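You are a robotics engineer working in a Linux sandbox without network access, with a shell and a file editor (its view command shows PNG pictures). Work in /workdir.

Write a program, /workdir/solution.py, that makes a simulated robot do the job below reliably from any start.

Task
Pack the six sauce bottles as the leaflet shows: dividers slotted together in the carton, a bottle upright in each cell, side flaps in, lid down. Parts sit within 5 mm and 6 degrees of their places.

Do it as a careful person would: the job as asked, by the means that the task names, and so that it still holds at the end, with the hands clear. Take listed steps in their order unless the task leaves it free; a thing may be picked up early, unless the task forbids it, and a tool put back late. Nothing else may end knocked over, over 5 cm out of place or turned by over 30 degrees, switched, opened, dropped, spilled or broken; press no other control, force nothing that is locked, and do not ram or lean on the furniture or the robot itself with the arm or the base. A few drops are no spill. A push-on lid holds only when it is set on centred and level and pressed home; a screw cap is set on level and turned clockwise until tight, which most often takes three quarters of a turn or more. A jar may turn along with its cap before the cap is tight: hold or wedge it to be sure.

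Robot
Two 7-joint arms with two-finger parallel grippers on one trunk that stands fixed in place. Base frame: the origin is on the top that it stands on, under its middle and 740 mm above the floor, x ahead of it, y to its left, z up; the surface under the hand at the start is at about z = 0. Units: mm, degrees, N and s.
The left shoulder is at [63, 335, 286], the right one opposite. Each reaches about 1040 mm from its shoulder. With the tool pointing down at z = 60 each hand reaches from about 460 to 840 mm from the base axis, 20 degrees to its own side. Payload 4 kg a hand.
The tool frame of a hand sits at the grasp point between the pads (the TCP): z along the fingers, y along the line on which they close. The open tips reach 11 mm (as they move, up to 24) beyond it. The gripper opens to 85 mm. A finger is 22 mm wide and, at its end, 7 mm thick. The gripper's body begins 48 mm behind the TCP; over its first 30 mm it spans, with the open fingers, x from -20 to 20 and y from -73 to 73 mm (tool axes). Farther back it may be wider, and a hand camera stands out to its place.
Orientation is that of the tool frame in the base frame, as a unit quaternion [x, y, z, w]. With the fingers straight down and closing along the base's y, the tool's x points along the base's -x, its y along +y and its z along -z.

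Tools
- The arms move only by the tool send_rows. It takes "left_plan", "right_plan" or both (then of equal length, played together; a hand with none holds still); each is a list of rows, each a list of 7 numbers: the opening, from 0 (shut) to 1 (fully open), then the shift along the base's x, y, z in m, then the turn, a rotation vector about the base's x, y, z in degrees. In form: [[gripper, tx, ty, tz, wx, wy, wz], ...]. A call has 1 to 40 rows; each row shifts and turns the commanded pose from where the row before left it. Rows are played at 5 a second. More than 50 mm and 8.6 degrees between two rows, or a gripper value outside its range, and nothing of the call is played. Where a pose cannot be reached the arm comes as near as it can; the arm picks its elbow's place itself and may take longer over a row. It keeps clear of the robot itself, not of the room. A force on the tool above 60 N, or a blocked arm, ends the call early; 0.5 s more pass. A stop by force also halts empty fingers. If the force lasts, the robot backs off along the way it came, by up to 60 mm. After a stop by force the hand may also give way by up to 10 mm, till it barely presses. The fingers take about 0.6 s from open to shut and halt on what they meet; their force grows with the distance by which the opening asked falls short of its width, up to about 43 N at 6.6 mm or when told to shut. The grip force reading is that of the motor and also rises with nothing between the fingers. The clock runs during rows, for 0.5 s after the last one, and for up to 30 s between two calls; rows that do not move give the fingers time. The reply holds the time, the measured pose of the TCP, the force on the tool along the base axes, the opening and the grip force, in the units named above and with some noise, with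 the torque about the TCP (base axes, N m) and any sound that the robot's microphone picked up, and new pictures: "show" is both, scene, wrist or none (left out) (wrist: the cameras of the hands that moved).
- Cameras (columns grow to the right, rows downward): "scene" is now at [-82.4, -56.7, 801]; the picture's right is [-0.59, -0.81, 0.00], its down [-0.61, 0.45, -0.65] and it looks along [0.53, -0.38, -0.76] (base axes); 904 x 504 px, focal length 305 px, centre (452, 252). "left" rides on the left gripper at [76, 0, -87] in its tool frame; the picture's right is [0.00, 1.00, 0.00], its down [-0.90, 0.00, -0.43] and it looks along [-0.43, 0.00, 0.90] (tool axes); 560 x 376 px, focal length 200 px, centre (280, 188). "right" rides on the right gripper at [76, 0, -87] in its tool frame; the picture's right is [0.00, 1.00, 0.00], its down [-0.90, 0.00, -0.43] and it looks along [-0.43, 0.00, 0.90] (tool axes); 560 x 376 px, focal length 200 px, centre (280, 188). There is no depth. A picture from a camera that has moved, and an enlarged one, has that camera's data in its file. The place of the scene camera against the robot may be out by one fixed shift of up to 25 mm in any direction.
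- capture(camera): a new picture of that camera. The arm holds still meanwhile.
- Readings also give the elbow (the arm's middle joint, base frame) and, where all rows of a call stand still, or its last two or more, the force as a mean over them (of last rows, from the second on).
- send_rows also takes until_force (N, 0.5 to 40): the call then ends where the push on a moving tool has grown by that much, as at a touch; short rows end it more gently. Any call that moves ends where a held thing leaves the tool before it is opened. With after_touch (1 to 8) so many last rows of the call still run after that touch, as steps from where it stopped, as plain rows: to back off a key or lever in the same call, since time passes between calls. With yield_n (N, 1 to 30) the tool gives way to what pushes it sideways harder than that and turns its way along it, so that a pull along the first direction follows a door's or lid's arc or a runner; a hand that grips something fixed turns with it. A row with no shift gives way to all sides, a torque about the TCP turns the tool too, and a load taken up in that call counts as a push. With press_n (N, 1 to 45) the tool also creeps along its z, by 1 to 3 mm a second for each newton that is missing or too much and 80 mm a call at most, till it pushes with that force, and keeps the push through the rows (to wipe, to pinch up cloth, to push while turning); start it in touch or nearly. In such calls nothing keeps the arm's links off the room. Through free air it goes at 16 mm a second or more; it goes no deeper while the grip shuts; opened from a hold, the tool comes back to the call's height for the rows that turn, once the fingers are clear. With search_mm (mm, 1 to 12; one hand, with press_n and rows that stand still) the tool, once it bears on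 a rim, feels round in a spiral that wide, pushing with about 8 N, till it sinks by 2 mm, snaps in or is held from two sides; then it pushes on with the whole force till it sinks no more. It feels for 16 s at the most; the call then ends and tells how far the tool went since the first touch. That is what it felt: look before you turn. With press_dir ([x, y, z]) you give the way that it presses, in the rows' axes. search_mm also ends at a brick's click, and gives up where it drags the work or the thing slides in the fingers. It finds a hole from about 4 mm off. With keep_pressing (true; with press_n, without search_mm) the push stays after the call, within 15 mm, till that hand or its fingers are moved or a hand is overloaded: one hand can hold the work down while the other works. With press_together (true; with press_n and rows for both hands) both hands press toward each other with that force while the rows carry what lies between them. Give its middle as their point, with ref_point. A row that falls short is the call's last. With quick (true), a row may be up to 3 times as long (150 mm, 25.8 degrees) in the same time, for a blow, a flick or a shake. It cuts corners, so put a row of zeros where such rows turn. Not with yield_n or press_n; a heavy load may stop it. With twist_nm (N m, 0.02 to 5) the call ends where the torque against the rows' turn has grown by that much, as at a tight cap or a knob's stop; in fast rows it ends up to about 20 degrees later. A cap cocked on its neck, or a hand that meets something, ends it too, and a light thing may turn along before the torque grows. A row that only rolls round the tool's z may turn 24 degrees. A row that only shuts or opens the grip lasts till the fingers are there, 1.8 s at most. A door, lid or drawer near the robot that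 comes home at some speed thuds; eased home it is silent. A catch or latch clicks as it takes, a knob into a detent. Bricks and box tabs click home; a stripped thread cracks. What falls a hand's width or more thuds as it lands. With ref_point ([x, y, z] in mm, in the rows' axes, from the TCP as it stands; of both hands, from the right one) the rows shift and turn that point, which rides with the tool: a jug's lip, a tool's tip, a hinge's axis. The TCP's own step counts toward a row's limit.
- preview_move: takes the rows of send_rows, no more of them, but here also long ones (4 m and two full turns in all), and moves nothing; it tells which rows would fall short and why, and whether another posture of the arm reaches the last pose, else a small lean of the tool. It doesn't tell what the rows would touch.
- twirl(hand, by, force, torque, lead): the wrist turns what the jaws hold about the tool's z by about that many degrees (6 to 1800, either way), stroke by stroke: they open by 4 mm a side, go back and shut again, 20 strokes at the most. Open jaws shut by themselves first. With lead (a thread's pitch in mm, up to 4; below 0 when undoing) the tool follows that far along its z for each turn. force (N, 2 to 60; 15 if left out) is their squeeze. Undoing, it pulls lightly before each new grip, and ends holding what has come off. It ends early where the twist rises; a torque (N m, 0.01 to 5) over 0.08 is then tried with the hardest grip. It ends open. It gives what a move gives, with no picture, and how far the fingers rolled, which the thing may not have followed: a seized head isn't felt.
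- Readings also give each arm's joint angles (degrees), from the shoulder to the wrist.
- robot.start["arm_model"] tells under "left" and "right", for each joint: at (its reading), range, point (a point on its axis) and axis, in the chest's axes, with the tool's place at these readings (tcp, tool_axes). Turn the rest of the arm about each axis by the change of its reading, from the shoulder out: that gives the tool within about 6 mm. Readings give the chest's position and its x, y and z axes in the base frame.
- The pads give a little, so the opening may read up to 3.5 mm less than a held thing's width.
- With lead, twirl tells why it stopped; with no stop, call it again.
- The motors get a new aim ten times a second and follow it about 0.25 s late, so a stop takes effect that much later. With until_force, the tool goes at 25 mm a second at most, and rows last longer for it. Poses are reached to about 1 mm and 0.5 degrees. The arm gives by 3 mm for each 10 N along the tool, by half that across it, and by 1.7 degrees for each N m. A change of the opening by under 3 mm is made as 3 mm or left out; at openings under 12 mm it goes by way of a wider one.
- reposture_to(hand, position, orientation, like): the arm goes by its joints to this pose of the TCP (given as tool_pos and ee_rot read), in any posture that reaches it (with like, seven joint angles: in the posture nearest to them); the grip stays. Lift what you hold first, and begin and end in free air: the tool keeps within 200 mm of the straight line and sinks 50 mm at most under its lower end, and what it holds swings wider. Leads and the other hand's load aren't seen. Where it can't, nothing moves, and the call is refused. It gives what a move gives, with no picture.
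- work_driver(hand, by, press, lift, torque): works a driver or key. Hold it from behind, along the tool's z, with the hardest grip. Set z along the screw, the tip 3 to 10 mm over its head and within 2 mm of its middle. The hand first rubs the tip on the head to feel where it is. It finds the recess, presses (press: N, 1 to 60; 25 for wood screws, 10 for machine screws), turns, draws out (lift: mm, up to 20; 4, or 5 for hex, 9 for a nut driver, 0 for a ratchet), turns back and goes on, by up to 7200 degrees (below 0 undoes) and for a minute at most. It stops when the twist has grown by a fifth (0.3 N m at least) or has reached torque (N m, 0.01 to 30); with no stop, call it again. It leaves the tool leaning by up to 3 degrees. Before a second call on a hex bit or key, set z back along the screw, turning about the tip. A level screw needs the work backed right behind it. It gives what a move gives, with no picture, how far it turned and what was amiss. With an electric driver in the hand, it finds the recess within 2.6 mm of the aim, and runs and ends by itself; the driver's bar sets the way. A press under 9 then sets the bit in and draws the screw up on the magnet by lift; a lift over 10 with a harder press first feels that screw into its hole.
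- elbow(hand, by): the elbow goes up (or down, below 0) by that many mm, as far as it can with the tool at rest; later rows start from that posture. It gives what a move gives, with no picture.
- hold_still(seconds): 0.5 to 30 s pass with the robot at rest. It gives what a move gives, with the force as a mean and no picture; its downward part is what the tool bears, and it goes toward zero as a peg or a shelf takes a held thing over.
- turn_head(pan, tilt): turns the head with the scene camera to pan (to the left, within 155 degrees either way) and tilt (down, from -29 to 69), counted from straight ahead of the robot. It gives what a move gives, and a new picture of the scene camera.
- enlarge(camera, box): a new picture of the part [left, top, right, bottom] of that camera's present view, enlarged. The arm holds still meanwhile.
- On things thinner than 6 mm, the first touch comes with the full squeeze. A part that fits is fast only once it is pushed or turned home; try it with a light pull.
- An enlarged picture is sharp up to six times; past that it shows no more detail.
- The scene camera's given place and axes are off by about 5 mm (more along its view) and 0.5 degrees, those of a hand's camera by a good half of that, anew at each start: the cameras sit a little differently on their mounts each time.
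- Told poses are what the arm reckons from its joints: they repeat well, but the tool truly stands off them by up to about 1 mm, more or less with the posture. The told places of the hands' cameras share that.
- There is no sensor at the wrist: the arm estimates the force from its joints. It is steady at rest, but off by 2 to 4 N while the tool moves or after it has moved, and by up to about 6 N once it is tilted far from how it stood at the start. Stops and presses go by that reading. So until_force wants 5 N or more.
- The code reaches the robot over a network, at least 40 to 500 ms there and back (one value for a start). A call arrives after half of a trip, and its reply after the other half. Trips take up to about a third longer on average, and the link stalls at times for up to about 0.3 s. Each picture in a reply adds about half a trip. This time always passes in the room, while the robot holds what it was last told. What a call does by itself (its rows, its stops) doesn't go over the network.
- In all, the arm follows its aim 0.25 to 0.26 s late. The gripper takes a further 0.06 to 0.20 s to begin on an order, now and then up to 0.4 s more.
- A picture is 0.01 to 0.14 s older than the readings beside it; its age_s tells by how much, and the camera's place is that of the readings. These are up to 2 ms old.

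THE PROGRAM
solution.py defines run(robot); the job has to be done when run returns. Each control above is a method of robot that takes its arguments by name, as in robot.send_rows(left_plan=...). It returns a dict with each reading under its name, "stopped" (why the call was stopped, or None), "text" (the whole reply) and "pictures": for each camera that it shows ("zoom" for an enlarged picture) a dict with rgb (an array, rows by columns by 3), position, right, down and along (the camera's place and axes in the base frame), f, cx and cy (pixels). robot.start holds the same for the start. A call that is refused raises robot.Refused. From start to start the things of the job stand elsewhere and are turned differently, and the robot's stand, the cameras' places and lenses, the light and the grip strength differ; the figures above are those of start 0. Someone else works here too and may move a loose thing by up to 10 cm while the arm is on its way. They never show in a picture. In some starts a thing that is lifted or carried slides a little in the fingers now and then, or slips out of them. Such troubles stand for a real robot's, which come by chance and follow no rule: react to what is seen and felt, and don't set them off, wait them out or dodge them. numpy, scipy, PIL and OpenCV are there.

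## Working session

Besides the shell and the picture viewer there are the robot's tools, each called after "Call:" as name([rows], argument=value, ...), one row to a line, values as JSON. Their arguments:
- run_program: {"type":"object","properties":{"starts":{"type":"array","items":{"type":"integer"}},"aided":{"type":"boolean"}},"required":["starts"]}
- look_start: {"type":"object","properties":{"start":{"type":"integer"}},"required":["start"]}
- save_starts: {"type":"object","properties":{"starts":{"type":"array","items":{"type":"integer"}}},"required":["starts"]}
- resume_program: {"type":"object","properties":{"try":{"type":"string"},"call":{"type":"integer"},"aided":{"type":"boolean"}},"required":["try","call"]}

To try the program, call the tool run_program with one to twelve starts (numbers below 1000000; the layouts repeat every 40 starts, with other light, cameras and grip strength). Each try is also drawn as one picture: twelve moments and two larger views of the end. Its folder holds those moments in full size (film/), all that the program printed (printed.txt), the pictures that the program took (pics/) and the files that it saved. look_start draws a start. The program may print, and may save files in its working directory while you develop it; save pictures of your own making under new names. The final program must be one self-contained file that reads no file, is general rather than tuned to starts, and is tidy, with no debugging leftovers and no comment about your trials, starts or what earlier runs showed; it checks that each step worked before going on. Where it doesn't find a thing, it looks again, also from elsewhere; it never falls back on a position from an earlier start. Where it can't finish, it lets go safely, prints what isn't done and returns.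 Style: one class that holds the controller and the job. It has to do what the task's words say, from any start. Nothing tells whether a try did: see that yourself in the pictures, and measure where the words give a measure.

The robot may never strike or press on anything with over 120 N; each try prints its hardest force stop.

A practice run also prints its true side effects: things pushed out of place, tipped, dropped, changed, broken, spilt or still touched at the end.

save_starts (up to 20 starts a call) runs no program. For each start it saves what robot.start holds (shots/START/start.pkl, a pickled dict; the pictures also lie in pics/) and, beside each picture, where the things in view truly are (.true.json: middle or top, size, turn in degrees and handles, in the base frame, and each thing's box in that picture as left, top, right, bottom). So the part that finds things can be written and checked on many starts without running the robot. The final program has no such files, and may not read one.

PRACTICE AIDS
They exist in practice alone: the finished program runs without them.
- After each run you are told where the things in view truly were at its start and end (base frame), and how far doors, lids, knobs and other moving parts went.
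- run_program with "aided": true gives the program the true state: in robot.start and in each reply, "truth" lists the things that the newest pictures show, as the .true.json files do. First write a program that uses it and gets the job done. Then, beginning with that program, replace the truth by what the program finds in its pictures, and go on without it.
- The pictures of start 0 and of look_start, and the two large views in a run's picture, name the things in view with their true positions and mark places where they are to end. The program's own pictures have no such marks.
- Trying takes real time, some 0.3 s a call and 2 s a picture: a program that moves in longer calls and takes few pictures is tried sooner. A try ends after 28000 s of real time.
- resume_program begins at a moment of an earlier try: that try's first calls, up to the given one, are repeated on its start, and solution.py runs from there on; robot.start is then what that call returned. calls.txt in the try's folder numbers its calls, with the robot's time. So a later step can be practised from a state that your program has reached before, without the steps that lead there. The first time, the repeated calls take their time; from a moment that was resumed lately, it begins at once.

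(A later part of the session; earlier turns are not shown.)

Call:
run_program(starts=[31,26,10], aided=true)

```text
start 31: the program ran to its end; ended at 487 s after 227 calls; force stops 0; side effects: none; picture: runs/020_start31/film.png
truly, at the start (base frame, mm): bottle carton middle [301.0, -514.0, 57.0], turned -180.0 degrees; long divider middle [318.0, -715.0, 50.0], turned 164.0 degrees; short divider middle [330.0, -672.0, 50.0], turned 164.0 degrees; short divider middle [342.0, -629.0, 50.0], turned 164.0 degrees; sauce bottle middle [371.0, -99.0, 52.0], turned 98.0 degrees; sauce bottle middle [463.0, -301.0, 52.0], turned 64.0 degrees; sauce bottle middle [193.0, -136.0, 52.0], turned 79.0 degrees; sauce bottle middle [384.0, -307.0, 52.0], turned 49.0 degrees; sauce bottle middle [184.0, -318.0, 52.0], turned -18.0 degrees; sauce bottle middle [281.0, -232.0, 52.0], turned -50.0 degrees; bottle carton lid middle [302.0, -594.0, 169.0], turned to 112.0 degrees (shut 0.0, open 170.0); leaflet middle [36.0, -628.0, 133.0], turned 97.0 degrees; bottle carton second side flap middle [204.0, -515.0, 132.0], turned to 118.0 degrees (shut 0.0, open 170.0); divider rest middle [330.0, -672.0, 12.0], turned 74.0 degrees; bottle carton first side flap middle [399.0, -514.0, 132.0], turned to 118.0 degrees (shut 0.0, open 170.0)
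truly, at the end (base frame, mm): bottle carton middle [304.0, -488.0, 57.0], turned -180.0 degrees; long divider middle [304.0, -488.0, 45.0], turned -180.0 degrees; short divider middle [334.0, -488.0, 45.0], turned -90.0 degrees; sauce bottle middle [246.0, -519.0, 55.0], turned 173.0 degrees; sauce bottle middle [363.0, -517.0, 55.0], turned 94.0 degrees; sauce bottle middle [362.0, -457.0, 55.0], turned -10.0 degrees; sauce bottle middle [304.0, -457.0, 55.0], turned -41.0 degrees; sauce bottle middle [246.0, -460.0, 55.0], turned -49.0 degrees; bottle carton lid middle [304.0, -494.0, 142.0], turned to 27.1 degrees (shut 0.0, open 170.0); bottle carton first side flap middle [369.0, -487.0, 113.0], turned to 2.5 degrees (shut 0.0, open 170.0); bottle carton second side flap middle [240.0, -488.0, 113.0], turned to 2.5 degrees (shut 0.0, open 170.0)
truly, parts that move: bottle carton lid turns from 0 (shut) to 170 (open) degrees: 112 at the start, -0 to 114.6 on the way, 27.1 at the end; bottle carton second side flap turns from 0 (shut) to 170 (open) degrees: 118 at the start, 0.5 to 118 on the way, 2.5 at the end; bottle carton first side flap turns from 0 (shut) to 170 (open) degrees: 118 at the start, 0.5 to 118 on the way, 2.5 at the end
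, -1.8, 6.5] [1.18, -0.4, -0.17] | [304.0, -486.0] -180.0 0 [27.0, 82.2, 27.1] q3 118.3 rt 550
204 426.8 creep 78 4.3 [-0.4, -0.7, 6.5] [1.19, -0.46, -0.17] | [304.0, -486.0] -180.0 0 [25.8, 81.8, 25.8] q3 118.3 rt 556
205 428.0 creep 77 4.3 [-1.5, -2.3, 6.6] [0.99, -0.29, -0.05] | [304.0, -486.0] -180.0 0 [25.1, 81.3, 25.1] q3 118.2 rt 559
206 429.1 creep 76 4.9 [-1.6, -4.6, 6.4] [1.3, -0.32, -0.05] | [304.0, -486.0] -180.0 0 [24.3, 80.9, 24.3] q3 118.1 rt 561
207 432.0 creep 76 4.9 [-1.2, -1.6, 5.9] [1.02, -0.35, -0.06] | [305.0, -486.0] -180.0 0 [22.0, 80.2, 22.0] q3 118.0 rt 566
208 434.9 creep 76 3.6 [-0.7, 2.0, 5.2] [1.05, -0.37, -0.09] | [305.0, -486.0] -180.0 0 [19.2, 78.9, 19.2] q3 117.9 rt 571
209 436.1 creep 75 3.6 [-2.0, 1.3, 8.5] [1.15, -0.41, -0.08] | [305.0, -486.0] -180.0 0 [17.8, 77.8, 17.9] q3 117.7 rt 573
210 437.2 creep 74 3.6 [-0.3, 3.3, 8.5] [1.18, -0.24, -0.22] | [305.0, -486.0] -179.0 0 [16.3, 76.7, 16.3] q3 117.4 rt 576
211 438.3 creep 73 3.2 [-1.4, 1.7, 7.5] [0.92, -0.36, -0.04] | [305.0, -486.0] -179.0 0 [14.7, 75.2, 14.7] q3 117.0 rt 578
212 439.4 creep 72 3.2 [1.2, 3.2, 5.5] [0.83, -0.21, -0.14] | [305.0, -487.0] -179.0 0 [13.1, 73.9, 13.1] q3 116.7 rt 580
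213 440.6 creep 71 3.2 [-0.4, 5.0, 7.9] [0.61, -0.28, -0.13] | [305.0, -487.0] -179.0 0 [11.8, 72.5, 11.8] q3 116.2 rt 582
214 441.7 creep 70 3.2 [-0.3, 4.5, 4.5] [0.47, -0.2, -0.22] | [305.0, -488.0] -179.0 0 [10.8, 71.3, 10.8] q3 115.7 rt 585
215 442.8 creep 69 2.9 [0.9, 4.2, 4.5] [0.65, -0.15, -0.01] | [305.0, -488.0] -179.0 0 [9.9, 70.2, 9.9] q3 115.2 rt 587
216 444.0 creep 68 2.9 [-1.6, 3.5, 5.8] [0.57, -0.36, -0.12] | [305.0, -488.0] -180.0 0 [9.3, 68.9, 9.3] q3 114.6 rt 589
217 445.1 creep 67 2.9 [-1.4, 1.5, 3.5] [0.66, -0.72, -0.13] | [305.0, -489.0] -180.0 0 [8.8, 67.8, 8.8] q3 114.0 rt 592
218 446.2 creep 66 2.9 [-1.8, 2.5, 3.5] [0.69, -0.41, -0.06] | [305.0, -489.0] -179.0 0 [8.3, 66.8, 8.3] q3 113.6 rt 594
220 449.3 pushing | [304.0, -488.0] -180.0 0 [4.8, 49.9, 4.8] q3 122.6 rt 601
  !! call 222 454.4 send_rows stopped in row 8 (right hand): the force on the tool changed by as much as was asked; the commanded pose now lies on the row's line, as far along as the tool got thud  [302.8, -415.1, 139.2] [112.6, -13.1, 128.7, 135.4, 17.9, 37.4, 2.5]
223 475.1 held [ 0.3 -0.1  1.1] | [304.0, -488.0] -180.0 0 [0.5, -0.0, 0.5] q3 128.5 rt 645
226 483.4 lid_after carton moved [  1.4 -11.3  -0.1 -87.5 -34.5 -35. ] | [304.0, -488.0] -180.0 0 [2.5, 27.1, 2.5] q3 130.3 rt 658

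start 26: the program ran to its end; ended at 417 s after 218 calls; force stops 0; side effects: none; picture: runs/020_start26/film.png
truly, at the start (base frame, mm): bottle carton middle [209.0, -50.0, 57.0], turned 99.0 degrees; long divider middle [227.0, -292.0, 50.0], turned 151.0 degrees; short divider middle [249.0, -253.0, 50.0], turned 151.0 degrees; short divider middle [270.0, -214.0, 50.0], turned 151.0 degrees; sauce bottle middle [224.0, 150.0, 52.0], turned -101.0 degrees; sauce bottle middle [180.0, 279.0, 52.0], turned -73.0 degrees; sauce bottle middle [93.0, 55.0, 52.0], turned 13.0 degrees; sauce bottle middle [304.0, 192.0, 52.0], turned 175.0 degrees; sauce bottle middle [75.0, -75.0, 52.0], turned 18.0 degrees; sauce bottle middle [-51.0, 125.0, 52.0], turned 27.0 degrees; bottle carton second side flap middle [194.0, 46.0, 132.0], turned to 118.0 degrees (shut 0.0, open 170.0); bottle carton first side flap middle [224.0, -146.0, 132.0], turned to 118.0 degrees (shut 0.0, open 170.0); bottle carton lid middle [130.0, -62.0, 169.0], turned to 112.0 degrees (shut 0.0, open 170.0); divider rest middle [249.0, -253.0, 12.0], turned 61.0 degrees
truly, at the end (base frame, mm): bottle carton middle [235.0, -50.0, 57.0], turned 97.0 degrees; short divider middle [258.0, -70.0, 124.0], turned -159.0 degrees; short divider middle [232.0, -20.0, 45.0], turned 162.0 degrees; sauce bottle middle [240.0, 18.0, 128.0], turned 160.0 degrees; sauce bottle middle [268.0, -86.0, 54.0], turned -68.0 degrees
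truly, parts that move: bottle carton second side flap turns from 0 (shut) to 170 (open) degrees: 118 at the start, 70.3 to 137.6 on the way, 123 at the end; bottle carton first side flap turns from 0 (shut) to 170 (open) degrees: 118 at the start, 72.9 to 170 on the way, 111.4 at the end; bottle carton lid turns from 0 (shut) to 170 (open) degrees: 112 at the start, 36.8 to 124.6 on the way, 68.8 at the end
3 creep 83 2.8 [0.6, -2.3, 2.1] [0.2, -0.34, 0.02] | [227.0, -50.0] 97.0 0 [114.9, 83.5, 136.1] q3 -123.8 rt 539
193 362.3 creep 82 2.8 [1.4, -0.7, 3.3] [0.13, -0.31, 0.17] | [227.0, -50.0] 97.0 0 [114.9, 82.4, 136.9] q3 -124.0 rt 542
194 363.3 creep 81 2.8 [0.2, -0.2, 2.1] [0.27, -0.34, 0.16] | [226.0, -50.0] 97.0 0 [114.8, 81.4, 137.0] q3 -124.3 rt 544
195 364.3 creep 80 2.8 [-0.1, 1.1, 1.7] [0.13, -0.51, 0.07] | [226.0, -50.0] 97.0 0 [114.8, 80.6, 137.0] q3 -124.4 rt 547
196 365.2 creep 79 2.8 [-0.1, -1.0, 3.5] [0.08, -0.45, 0.08] | [226.0, -50.0] 97.0 0 [114.7, 79.3, 137.1] q3 -124.7 rt 549
197 366.2 creep 78 2.8 [0.6, -0.9, 3.0] [0.09, -0.29, 0.06] | [226.0, -50.0] 97.0 0 [114.4, 78.2, 137.1] q3 -125.0 rt 552
198 367.2 creep 77 2.8 [-0.4, 0.1, 2.1] [0.16, -0.34, -0.04] | [226.0, -50.0] 97.0 0 [114.2, 77.4, 137.2] q3 -125.2 rt 555
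199 368.2 creep 76 2.8 [-0.7, 1.6, 2.7] [0.25, -0.31, -0.01] | [226.0, -50.0] 97.0 0 [113.9, 76.4, 137.2] q3 -125.5 rt 557
200 369.2 creep 75 2.8 [0.1, -1.3, 3.6] [0.24, -0.31, 0.0] | [226.0, -50.0] 97.0 0 [113.7, 75.3, 137.3] q3 -125.8 rt 560
201 370.2 creep 74 2.8 [-0.4, 0.5, 4.2] [0.11, -0.26, 0.06] | [226.0, -50.0] 97.0 0 [113.6, 74.1, 137.3] q3 -126.1 rt 562
202 371.1 creep 73 2.8 [0.0, -1.0, 2.4] [0.33, -0.22, 0.1] | [226.0, -50.0] 97.0 0 [113.5, 73.3, 137.4] q3 -126.4 rt 564
203 372.1 creep 72 2.8 [-0.3, -1.5, 2.0] [0.08, -0.23, 0.02] | [226.0, -50.0] 97.0 0 [113.5, 72.3, 137.4] q3 -126.8 rt 567
204 373.1 creep 71 2.8 [-0.9, -1.4, 1.9] [0.16, -0.2, 0.24] | [226.0, -50.0] 97.0 0 [113.4, 71.2, 137.4] q3 -127.1 rt 569
205 374.1 creep 70 2.8 [-0.4, -1.0, 2.2] [0.14, -0.2, 0.2] | [226.0, -50.0] 97.0 0 [113.3, 70.2, 137.5] q3 -127.4 rt 572
206 375.1 creep 69 2.8 [-0.1, 1.0, 4.2] [-0.03, -0.22, -0.05] | [226.0, -51.0] 97.0 0 [113.2, 69.3, 137.5] q3 -127.7 rt 574
207 376.1 creep 68 2.8 [-0.6, -0.3, 3.0] [0.02, -0.23, 0.1] | [226.0, -51.0] 97.0 0 [112.8, 68.3, 137.5] q3 -128.1 rt 577
208 377.1 creep 67 2.8 [-0.8, 0.8, 3.6] [0.08, -0.15, -0.01] | [226.0, -51.0] 97.0 0 [112.5, 67.3, 137.5] q3 -128.4 rt 580
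209 378.1 creep 66 2.8 [-0.8, -1.0, 3.9] [0.21, -0.18, 0.07] | [226.0, -51.0] 97.0 0 [113.4, 66.1, 137.6] q3 -128.9 rt 582
211 380.7 pushing | [232.0, -50.0] 97.0 3 [121.7, 53.4, 136.1] q3 -121.4 rt 590
214 405.1 held [ 4.8  2.  25. ] | [253.0, -47.0] 97.0 17 [132.4, 37.6, 131.7] q3 -126.3 rt 647
217 412.7 lid_after carton moved [ -7.4   2.3   0.1 -55.8  -4.4  19.3] | [235.0, -50.0] 97.0 0 [111.4, 68.8, 123.0] q3 -118.8 rt 667

start 10: the program ran to its end; ended at 540 s after 227 calls; force stops 0; side effects: none; picture: runs/020_start10/film.png
truly, at the start (base frame, mm): bottle carton middle [258.0, -418.0, 57.0], turned -99.0 degrees; long divider middle [367.0, -649.0, 50.0], turned -173.0 degrees; short divider middle [362.0, -605.0, 50.0], turned -173.0 degrees; short divider middle [357.0, -560.0, 50.0], turned -173.0 degrees; sauce bottle middle [542.0, -394.0, 52.0], turned 114.0 degrees; sauce bottle middle [506.0, -289.0, 52.0], turned 145.0 degrees; sauce bottle middle [469.0, -482.0, 52.0], turned -8.0 degrees; sauce bottle middle [425.0, -94.0, 52.0], turned 45.0 degrees; sauce bottle middle [174.0, -241.0, 52.0], turned -25.0 degrees; sauce bottle middle [427.0, -237.0, 52.0], turned 93.0 degrees; bottle carton lid middle [336.0, -430.0, 169.0], turned to 112.0 degrees (shut 0.0, open 170.0); bottle carton second side flap middle [243.0, -514.0, 132.0], turned to 118.0 degrees (shut 0.0, open 170.0); bottle carton first side flap middle [272.0, -322.0, 132.0], turned to 118.0 degrees (shut 0.0, open 170.0); divider rest middle [362.0, -605.0, 12.0], turned 97.0 degrees; orange t-shirt middle [340.0, 186.0, 28.0], its own corners (two of the hem, then the upper outer ends) [[403.0, 168.0, 2.0], [374.0, 255.0, 2.0], [344.0, 282.0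, 1.0], [384.0, 104.0, 1.0]], the middle of its top edge [240.0, 207.0, 2.0], 20% lying open
truly, at the end (base frame, mm): bottle carton middle [240.0, -438.0, 57.0], turned -99.0 degrees; long divider middle [240.0, -438.0, 45.0], turned -99.0 degrees; short divider middle [236.0, -467.0, 45.0], turned 171.0 degrees; sauce bottle middle [278.0, -384.0, 55.0], turned 166.0 degrees; sauce bottle middle [259.0, -499.0, 55.0], turned 91.0 degrees; sauce bottle middle [270.0, -443.0, 55.0], turned 179.0 degrees; sauce bottle middle [204.0, -492.0, 55.0], turned 156.0 degrees; sauce bottle middle [212.0, -435.0, 55.0], turned 24.0 degrees; bottle carton lid middle [247.0, -439.0, 143.0], turned to 27.8 degrees (shut 0.0, open 170.0); bottle carton first side flap middle [250.0, -374.0, 113.0], turned to 2.6 degrees (shut 0.0, open 170.0); bottle carton second side flap middle [230.0, -502.0, 113.0], turned to 2.6 degrees (shut 0.0, open 170.0)
truly, parts that move: bottle carton lid turns from 0 (shut) to 170 (open) degrees: 112 at the start, -0 to 127.1 on the way, 27.8 at the end; bottle carton second side flap turns from 0 (shut) to 170 (open) degrees: 118 at the start, 0.5 to 122.3 on the way, 2.6 at the end; bottle carton first side flap turns from 0 (shut) to 170 (open) degrees: 118 at the start, 0.3 to 122.3 on the way, 2.6 at the end
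98.0 0 [28.0, 82.5, 28.0] q3 27.8 rt 615
203 476.1 creep 78 4.7 [1.5, -1.3, 6.2] [0.4, 0.89, 0.15] | [239.0, -438.0] -98.0 0 [26.8, 82.2, 26.8] q3 27.8 rt 621
204 479.1 creep 78 4.3 [0.4, -1.3, 6.2] [0.38, 0.9, 0.17] | [239.0, -438.0] -98.0 0 [25.5, 81.9, 25.6] q3 27.9 rt 626
205 480.3 creep 77 4.3 [3.1, -0.5, 7.1] [0.52, 1.09, 0.17] | [239.0, -438.0] -98.0 0 [24.8, 81.3, 24.9] q3 28.1 rt 629
206 481.5 creep 76 4.7 [5.2, 0.0, 9.7] [0.51, 1.2, 0.06] | [238.0, -438.0] -98.0 0 [24.0, 80.8, 24.1] q3 28.6 rt 631
207 484.4 creep 76 4.7 [1.4, -1.2, 8.8] [0.48, 0.94, 0.06] | [238.0, -438.0] -98.0 0 [21.7, 80.1, 21.7] q3 28.9 rt 637
208 487.4 creep 76 3.7 [-2.5, -1.3, 7.6] [0.44, 0.96, 0.14] | [238.0, -438.0] -98.0 0 [18.9, 79.0, 18.9] q3 28.9 rt 643
209 488.6 creep 75 3.7 [-3.1, -2.3, 8.7] [0.33, 1.15, 0.17] | [239.0, -438.0] -98.0 0 [17.7, 77.9, 17.7] q3 29.3 rt 646
210 489.8 creep 74 3.7 [-3.5, -0.3, 9.6] [0.41, 0.94, 0.09] | [239.0, -438.0] -98.0 0 [16.3, 76.9, 16.3] q3 29.8 rt 648
211 491.1 creep 73 3.1 [-2.3, 0.3, 9.2] [0.17, 0.98, 0.08] | [239.0, -438.0] -98.0 0 [14.7, 75.5, 14.7] q3 30.5 rt 651
212 492.3 creep 72 3.1 [-3.5, -0.7, 8.5] [0.26, 0.78, 0.2] | [239.0, -438.0] -98.0 0 [13.2, 74.2, 13.2] q3 31.3 rt 653
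213 493.4 creep 71 3.1 [-3.7, -0.5, 7.7] [0.38, 0.7, 0.2] | [240.0, -438.0] -98.0 0 [11.9, 72.8, 11.9] q3 32.2 rt 656
214 494.6 creep 70 3.1 [-4.1, -0.3, 8.8] [0.22, 0.61, 0.12] | [240.0, -438.0] -98.0 0 [10.9, 71.6, 10.9] q3 33.0 rt 659
215 495.8 creep 69 3.1 [-3.5, -0.8, 8.8] [0.32, 0.77, 0.26] | [240.0, -438.0] -98.0 0 [10.1, 70.4, 10.1] q3 34.0 rt 661
216 497.0 creep 68 3.1 [-2.6, -1.4, 8.8] [0.32, 0.76, 0.25] | [241.0, -438.0] -98.0 0 [9.4, 69.1, 9.4] q3 35.0 rt 664
217 498.2 creep 67 2.8 [-1.8, -0.5, 8.3] [0.23, 0.67, 0.26] | [241.0, -438.0] -98.0 0 [8.8, 68.0, 8.9] q3 36.0 rt 666
218 499.4 creep 66 2.8 [-4.6, -1.0, 9.3] [0.31, 0.4, 0.24] | [241.0, -438.0] -98.0 0 [8.3, 66.6, 8.3] q3 37.5 rt 668
220 502.4 pushing | [241.0, -438.0] -99.0 0 [4.7, 49.5, 4.7] q3 19.9 rt 674
  !! call 222 507.4 send_rows stopped in row 7 (right hand): the force on the tool changed by as much as was asked; the commanded pose now lies on the row's line, as far along as the tool got thud  [176.8, -424.1, 147.7] [-27.1, 15.2, 18.8, 132.6, -5.8, 58.2, -50.4]
223 528.2 held [0.7 0.  2.2] | [240.0, -438.0] -99.0 0 [0.5, -0.0, 0.5] q3 18.8 rt 718
226 535.9 lid_after carton moved [ 12.9  -1.4  -0.4 -99.3 -33.7 -34.1] | [240.0, -438.0] -99.0 0 [2.6, 27.8, 2.6] q3 19.0 rt 729
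```

```bash
cd /workdir; for s in 31 26 10; do echo == $s; grep -v creep runs/020_start$s/printed.txt | grep -v "'name'" | cut -c1-210 | head -48; done
```

```text
== 31
11 26.3 found [ 301.3 -514.4 -179.7  112.   118.   118. ] [ 330. -672.  164.] 6 | [301.0, -514.0] -180.0 0 [118.0, 112.0, 118.0] q3 39.1 rt 23
17 39.6 divider 0 5.8 [0, 0] | [301.0, -514.0] -180.0 0 [118.0, 112.0, 118.0] q3 48.4 rt 35
32 68.2 seated at [ 0.5 -0.7 -1.1] | [302.0, -515.0] -180.0 0 [118.0, 112.0, 118.0] q3 52.7 rt 70
32 68.2 shift [7.99360578e-15 3.60000000e+01] | [302.0, -515.0] -180.0 0 [118.0, 112.0, 118.0] q3 52.7 rt 94
36 92.0 div_after carton moved [ 1.  35.   0.   0.2  0.   0. ] | [302.0, -479.0] -180.0 0 [118.0, 112.2, 118.0] q3 72.5 rt 126
36 92.0 divider 1 7.7 [0, 20] | [302.0, -479.0] -180.0 0 [118.0, 112.2, 118.0] q3 72.5 rt 126
51 122.0 seated at [ 0.  -0.2  0.1] | [302.0, -480.0] -180.0 0 [118.0, 112.2, 118.0] q3 106.7 rt 164
54 125.5 divider 2 0.9 [0, 30] | [302.0, -480.0] -180.0 0 [118.0, 112.2, 118.0] q3 74.2 rt 168
69 157.6 seated at [-0.1  0.2  0.2] | [302.0, -480.0] -180.0 0 [118.0, 112.2, 118.0] q3 107.7 rt 206
72 161.1 bottle [ 184. -318.] 5.9 right (0, 29) -20 | [302.0, -480.0] -180.0 0 [118.0, 112.2, 118.0] q3 61.6 rt 211
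84 187.2 seated at [-0.5  0.2 -0.4] | [302.0, -480.0] -180.0 0 [118.0, 112.2, 118.0] q3 56.6 rt 238
87 190.4 bottle [ 193. -136.] 6.1 right (-58, -29) 0 | [302.0, -480.0] -180.0 0 [118.0, 112.2, 118.0] q3 77.8 rt 242
99 217.2 seated at [-0.3  0.6  0.5] | [302.0, -480.0] -180.0 0 [118.0, 112.2, 118.0] q3 58.8 rt 272
102 220.5 bot_after carton moved [1.4 2.1 1.1 0.  0.  0. ] | [304.0, -478.0] -179.0 0 [118.0, 112.2, 118.0] q3 79.2 rt 276
102 220.5 bottle [ 281. -232.] 5.6 right (58, -29) 0 | [304.0, -478.0] -179.0 0 [118.0, 112.2, 118.0] q3 79.2 rt 276
114 245.4 seated at [ 0.  -0.1  0.9] | [304.0, -478.0] -179.0 0 [118.0, 112.2, 118.0] q3 84.9 rt 304
117 248.7 bot_after carton moved [-1.   1.6 -0.9  0.   0.   0. ] | [303.0, -476.0] -179.0 0 [118.0, 112.2, 118.0] q3 53.9 rt 308
117 248.7 bottle [ 384. -307.] 8.0 right (0, -29) 0 | [303.0, -476.0] -179.0 0 [118.0, 112.2, 118.0] q3 53.9 rt 308
129 274.4 seated at [ 0.6  0.1 -0.1] | [303.0, -476.0] -179.0 0 [118.0, 112.2, 118.0] q3 124.1 rt 337
132 278.1 bottle [371. -99.] 2.8 right (58, 29) -28 | [303.0, -476.0] -179.0 0 [118.0, 112.2, 118.0] q3 68.1 rt 343
144 306.9 seated at [ 0.4 -0.4  0.1] | [303.0, -476.0] -179.0 0 [118.0, 112.2, 118.0] q3 104.7 rt 373
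147 310.2 bottle [ 463. -301.] -0.5 right (-58, 29) 10 | [303.0, -476.0] -179.0 0 [118.0, 112.2, 118.0] q3 79.8 rt 378
159 337.6 seated at [-0.6 -0.4  0.2] | [303.0, -476.0] -179.0 0 [118.0, 112.2, 118.0] q3 143.2 rt 408
162 340.8 bot_after carton moved [0.  0.  0.  2.2 0.  0. ] | [303.0, -476.0] -179.0 0 [118.0, 114.4, 118.0] q3 124.1 rt 412
162 340.8 flap 8.6 [0, 180] | [303.0, -476.0] -179.0 0 [118.0, 114.4, 118.0] q3 124.1 rt 412
168 359.0 held | [303.0, -476.0] -179.0 0 [2.0, 114.5, 118.0] q3 123.4 rt 438
171 362.4 flap_after carton moved [-11.4  -0.3  -0.1   0.1 -81.    0. ] | [303.0, -476.0] -179.0 0 [37.0, 114.5, 118.0] q3 107.1 rt 444
171 362.4 flap 6.9 [8, 180] | [303.0, -476.0] -179.0 0 [37.0, 114.5, 118.0] q3 107.1 rt 444
177 380.7 held | [303.0, -476.0] -179.0 0 [37.0, 114.6, 2.4] q3 123.9 rt 472
180 384.1 flap_after carton moved [ 11.6   0.    0.1   0.1   0.  -80.5] | [303.0, -476.0] -179.0 0 [37.0, 114.6, 37.5] q3 127.2 rt 478
180 384.1 lid 8.1 (180, 0, 0, 0) | [303.0, -476.0] -179.0 0 [37.0, 114.6, 37.5] q3 127.2 rt 478
  !! call 184 390.9 send_rows stopped in row 6 (right hand): the held thing left the tool; the commanded pose is now the measured one None  [303.2, -550.7, 216.0] [85.2, -14.7, 120.3, 116.2, 15.4, 57.3, 28.0]
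220 449.3 pushing | [304.0, -488.0] -180.0 0 [4.8, 49.9, 4.8] q3 122.6 rt 601
  !! call 222 454.4 send_rows stopped in row 8 (right hand): the force on the tool changed by as much as was asked; the commanded pose now lies on the row's line, as far along as the tool got thud  [302.8, -415
223 475.1 held [ 0.3 -0.1  1.1] | [304.0, -488.0] -180.0 0 [0.5, -0.0, 0.5] q3 128.5 rt 645
226 483.4 lid_after carton moved [  1.4 -11.3  -0.1 -87.5 -34.5 -35. ] | [304.0, -488.0] -180.0 0 [2.5, 27.1, 2.5] q3 130.3 rt 658
== 26
11 27.4 found [209.  -50.   98.7 112.  118.  118. ] [ 249. -253.  151.] 6 | [209.0, -50.0] 99.0 0 [118.0, 112.0, 118.0] q3 42.2 rt 24
17 40.6 divider 0 3.1 [16, 0] | [209.0, -50.0] 99.0 0 [118.0, 112.0, 118.0] q3 -17.1 rt 36
32 65.9 seated at [-0.4 -0.5 -0.2] | [208.0, -50.0] 99.0 0 [118.0, 112.0, 118.0] q3 -36.1 rt 69
32 65.9 shift [36.  0.] | [208.0, -50.0] 99.0 0 [118.0, 112.0, 118.0] q3 -36.1 rt 104
36 99.0 div_after carton moved [34.7  0.1  0.2  0.2  0.   0. ] | [244.0, -50.0] 99.0 0 [118.0, 112.2, 118.0] q3 -78.9 rt 150
36 99.0 divider 1 7.6 [-8, 20] | [244.0, -50.0] 99.0 0 [118.0, 112.2, 118.0] q3 -78.9 rt 151
51 123.3 seated at [ -0.5   4.1 109.7] | [244.0, -50.0] 99.0 0 [118.0, 112.5, 118.0] q3 -111.6 rt 179
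54 125.9 divider 2 7.9 [0, 20] | [244.0, -50.0] 99.0 0 [118.0, 112.5, 118.0] q3 -106.8 rt 183
69 151.7 seated at [ 0.2  0.2 -0.2] | [244.0, -50.0] 99.0 0 [118.0, 112.6, 118.0] q3 -118.6 rt 215
72 154.9 bottle [180. 279.] 5.4 right (0, 29) 0 | [244.0, -50.0] 99.0 0 [118.0, 112.6, 118.0] q3 -100.4 rt 220
84 179.4 seated at [ 0.7  0.4 -0.5] | [244.0, -50.0] 99.0 0 [118.0, 112.6, 118.0] q3 -131.3 rt 248
87 182.4 bottle [-51. 125.] 5.2 right (-58, -29) -20 | [244.0, -50.0] 99.0 0 [118.0, 112.6, 118.0] q3 -117.8 rt 251
99 201.3 seated at [ -0.   -0.4 119.7] | [244.0, -50.0] 99.0 0 [166.5, 113.0, 118.0] q3 -147.2 rt 275
102 203.7 bot_after carton moved [ 0.9 -4.3 -0.1  0.4 52.   0. ] | [244.0, -50.0] 99.0 0 [170.0, 113.0, 118.0] q3 -145.7 rt 278
102 203.7 bottle [224. 150.] 5.8 right (58, -29) 0 | [244.0, -50.0] 99.0 0 [170.0, 113.0, 118.0] q3 -145.7 rt 279
114 227.3 seated at [ 0.  -0.1 -0.1] | [244.0, -50.0] 99.0 0 [170.0, 113.0, 118.0] q3 -149.9 rt 310
117 230.2 bot_after carton moved [ 1.4  1.4 -0.9  0.   0.   0. ] | [246.0, -48.0] 98.0 0 [170.0, 113.0, 118.0] q3 -144.5 rt 314
117 230.2 bottle [ 75. -75.] 5.1 right (0, -29) 0 | [246.0, -48.0] 98.0 0 [170.0, 113.0, 118.0] q3 -144.5 rt 314
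129 250.6 seated at [  0.3   0.2 111.1] | [246.0, -48.0] 98.0 0 [163.2, 113.0, 118.0] q3 -102.7 rt 339
132 253.2 bot_after carton moved [ -0.9  -0.3  -0.9   0.6 -32.1   0. ] | [245.0, -51.0] 97.0 0 [137.9, 113.6, 118.0] q3 -98.3 rt 343
132 253.2 bottle [93. 55.] 4.8 right (-58, 29) -10 | [245.0, -51.0] 97.0 0 [137.9, 113.6, 118.0] q3 -98.3 rt 344
144 273.6 seated at [  0.6  -0.6 118.8] | [245.0, -50.0] 97.0 0 [137.9, 116.9, 118.0] q3 -112.4 rt 370
147 275.9 bot_after carton moved [ 0.  -0.1 -0.   3.3  0.9  0. ] | [245.0, -51.0] 97.0 0 [138.8, 116.9, 118.0] q3 -109.4 rt 375
147 275.9 bottle [304. 192.] 3.8 right (58, 29) -28 | [245.0, -51.0] 97.0 0 [138.8, 116.9, 118.0] q3 -109.4 rt 377
159 297.6 seated at [ -0.6   0.4 104.4] | [245.0, -51.0] 97.0 0 [139.3, 116.9, 118.0] q3 -118.7 rt 405
162 300.2 bot_after carton moved [-0.1  1.9 -0.1  0.   0.6 14.9] | [245.0, -51.0] 97.0 0 [139.4, 116.9, 132.9] q3 -116.3 rt 409
162 300.2 flap 8.1 [0, 0] | [245.0, -51.0] 97.0 0 [139.4, 116.9, 132.9] q3 -116.3 rt 409
168 322.5 held | [239.0, -13.0] 100.0 0 [86.9, 118.1, 136.9] q3 -129.2 rt 452
171 325.6 flap_after carton moved [ -7.3  41.1   2.7   1.2 -26.8   4.4] | [239.0, -13.0] 100.0 0 [112.6, 118.1, 137.3] q3 -121.6 rt 460
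171 325.6 flap 8.7 [0, 0] | [239.0, -13.0] 100.0 0 [112.6, 118.1, 137.3] q3 -121.6 rt 460
177 342.7 held | [242.0, -48.0] 97.0 0 [115.9, 124.3, 86.1] q3 -134.4 rt 499
180 345.9 flap_after carton moved [  4.3 -40.4  -2.5   6.5   3.2 -33.6] | [242.0, -49.0] 97.0 0 [115.8, 124.6, 103.7] q3 -128.9 rt 507
180 345.9 lid 8.5 (0, 0, 0, 0) | [242.0, -49.0] 97.0 0 [115.8, 124.6, 103.7] q3 -128.9 rt 508
  !! call 184 352.8 send_rows stopped in row 10 (right hand): the held thing left the tool; the commanded pose is now the measured one None  [166.8, -60.2, 214.3] [-65.4, -8.9, -123.3, 119.5, -9.1, 56.0, 44.0]
211 380.7 pushing | [232.0, -50.0] 97.0 3 [121.7, 53.4, 136.1] q3 -121.4 rt 590
214 405.1 held [ 4.8  2.  25. ] | [253.0, -47.0] 97.0 17 [132.4, 37.6, 131.7] q3 -126.3 rt 647
217 412.7 lid_after carton moved [ -7.4   2.3   0.1 -55.8  -4.4  19.3] | [235.0, -50.0] 97.0 0 [111.4, 68.8, 123.0] q3 -118.8 rt 667
== 10
11 29.7 found [ 257.6 -418.   -98.8  112.   118.   118. ] [ 362. -605.  187.] 6 | [258.0, -418.0] -99.0 0 [118.0, 112.0, 118.0] q3 45.3 rt 25
17 43.1 divider 0 3.2 [8, 0] | [258.0, -418.0] -99.0 0 [118.0, 112.0, 118.0] q3 51.8 rt 37
32 73.0 seated at [ 0.9 -0.2  0. ] | [258.0, -418.0] -99.0 0 [118.0, 112.0, 118.0] q3 124.2 rt 74
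32 73.0 shift [-31.17691454 -18.        ] | [258.0, -418.0] -99.0 0 [118.0, 112.0, 118.0] q3 124.2 rt 120
36 109.2 div_after carton moved [-30.  -18.9  -0.2   0.3   0.    0. ] | [228.0, -437.0] -99.0 0 [118.0, 112.3, 118.0] q3 155.0 rt 170
36 109.2 divider 1 4.6 [16, 20] | [228.0, -437.0] -99.0 0 [118.0, 112.3, 118.0] q3 155.0 rt 170
51 142.6 seated at [ 0.7 -0.4  0. ] | [228.0, -436.0] -99.0 0 [118.0, 112.3, 118.0] q3 171.8 rt 211
54 146.2 divider 2 5.4 [16, 20] | [228.0, -436.0] -99.0 0 [118.0, 112.3, 118.0] q3 145.6 rt 216
69 177.1 seated at [-0.6 -0.8 -0.2] | [229.0, -437.0] -99.0 0 [118.0, 112.3, 118.0] q3 162.0 rt 252
72 180.7 bottle [ 174. -241.] 5.2 right (-58, -29) -20 | [229.0, -437.0] -99.0 0 [118.0, 112.3, 118.0] q3 152.0 rt 257
84 213.0 seated at [-0.3 -0.1  0.1] | [229.0, -437.0] -99.0 0 [118.0, 112.3, 118.0] q3 101.2 rt 290
87 216.6 bot_after carton moved [-1.9  0.3  0.5  0.   0.   0. ] | [227.0, -437.0] -99.0 0 [118.0, 112.3, 118.0] q3 62.4 rt 295
87 216.6 bottle [ 427. -237.] 6.2 right (0, -29) -10 | [227.0, -437.0] -99.0 0 [118.0, 112.3, 118.0] q3 62.4 rt 296
99 244.3 seated at [-0.4 -0.2  0.2] | [227.0, -437.0] -99.0 0 [118.0, 112.3, 118.0] q3 91.0 rt 325
102 247.7 bottle [425. -94.] 4.9 right (58, -29) 28 | [227.0, -437.0] -99.0 0 [118.0, 112.3, 118.0] q3 55.9 rt 330
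114 282.9 seated at [-0.2 -0.6  0.5] | [227.0, -437.0] -99.0 0 [118.0, 112.3, 118.0] q3 57.4 rt 367
117 286.6 bottle [ 469. -482.] 4.4 right (0, 29) 0 | [227.0, -437.0] -99.0 0 [118.0, 112.3, 118.0] q3 64.2 rt 373
129 318.8 seated at [0.3 0.2 0.7] | [227.0, -437.0] -99.0 0 [118.0, 112.3, 118.0] q3 33.8 rt 406
132 322.2 bottle [ 506. -289.] -2.4 right (58, 29) 0 | [227.0, -437.0] -99.0 0 [118.0, 112.3, 118.0] q3 29.8 rt 411
144 353.4 seated at [ 0.7  0.4 -0.1] | [227.0, -437.0] -99.0 0 [118.0, 121.6, 118.0] q3 31.2 rt 441
147 356.8 bot_after carton moved [ 0.3 -0.3  0.3 14.6  0.   4.3] | [227.0, -437.0] -98.0 0 [118.0, 126.9, 122.3] q3 31.2 rt 445
147 356.8 bottle [ 542. -394.] 0.0 right (-58, 29) 0 | [227.0, -437.0] -98.0 0 [118.0, 126.9, 122.3] q3 31.2 rt 446
159 383.4 seated at [ 0.5  0.5 -0.3] | [227.0, -437.0] -98.0 0 [118.0, 126.9, 122.3] q3 18.8 rt 473
162 386.8 bot_after carton moved [ 0.1  0.4 -0.1  0.   4.3  0. ] | [227.0, -437.0] -98.0 0 [122.3, 126.9, 122.3] q3 16.3 rt 477
162 386.8 flap 6.7 [8, 180] | [227.0, -437.0] -98.0 0 [122.3, 126.9, 122.3] q3 16.3 rt 477
  !! call 167 396.4 send_rows None thud  [229.5, -374.5, 137.9] [5.4, 5.3, 20.9, 140.8, -1.3, 42.2, 98.3]
168 405.2 held | [227.0, -437.0] -98.0 0 [0.7, 127.0, 122.3] q3 20.8 rt 505
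171 408.8 flap_after carton moved [ -1.9 -12.    0.1   0.1 -86.    0. ] | [227.0, -437.0] -98.0 0 [36.3, 127.0, 122.3] q3 17.5 rt 512
171 408.8 flap 8.0 [0, 0] | [227.0, -437.0] -98.0 0 [36.3, 127.0, 122.3] q3 17.5 rt 512
  !! call 176 421.6 send_rows None thud  [206.6, -508.7, 138.0] [-23.4, 6.7, 30.6, 138.8, -5.9, 35.6, -40.0]
177 430.4 held | [227.0, -437.0] -98.0 0 [36.3, 127.1, 1.4] q3 30.6 rt 541
180 433.9 flap_after carton moved [  1.7  12.    0.    0.1   0.  -85.6] | [227.0, -437.0] -98.0 0 [36.3, 127.1, 36.7] q3 26.3 rt 547
180 433.9 lid 5.3 (0, 15, 20, 0) | [227.0, -437.0] -98.0 0 [36.3, 127.1, 36.7] q3 26.3 rt 547
  !! call 184 442.1 send_rows stopped in row 11 (right hand): the held thing left the tool; the commanded pose is now the measured one None  [303.6, -447.5, 213.4] [-17.8, 7.2, 25.2, 120.7, -17.0, 62.4, -46.3]
220 502.4 pushing | [241.0, -438.0] -99.0 0 [4.7, 49.5, 4.7] q3 19.9 rt 674
  !! call 222 507.4 send_rows stopped in row 7 (right hand): the force on the tool changed by as much as was asked; the commanded pose now lies on the row's line, as far along as the tool got thud  [176.8, -424
223 528.2 held [0.7 0.  2.2] | [240.0, -438.0] -99.0 0 [0.5, -0.0, 0.5] q3 18.8 rt 718
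226 535.9 lid_after carton moved [ 12.9  -1.4  -0.4 -99.3 -33.7 -34.1] | [240.0, -438.0] -99.0 0 [2.6, 27.8, 2.6] q3 19.0 rt 729
```

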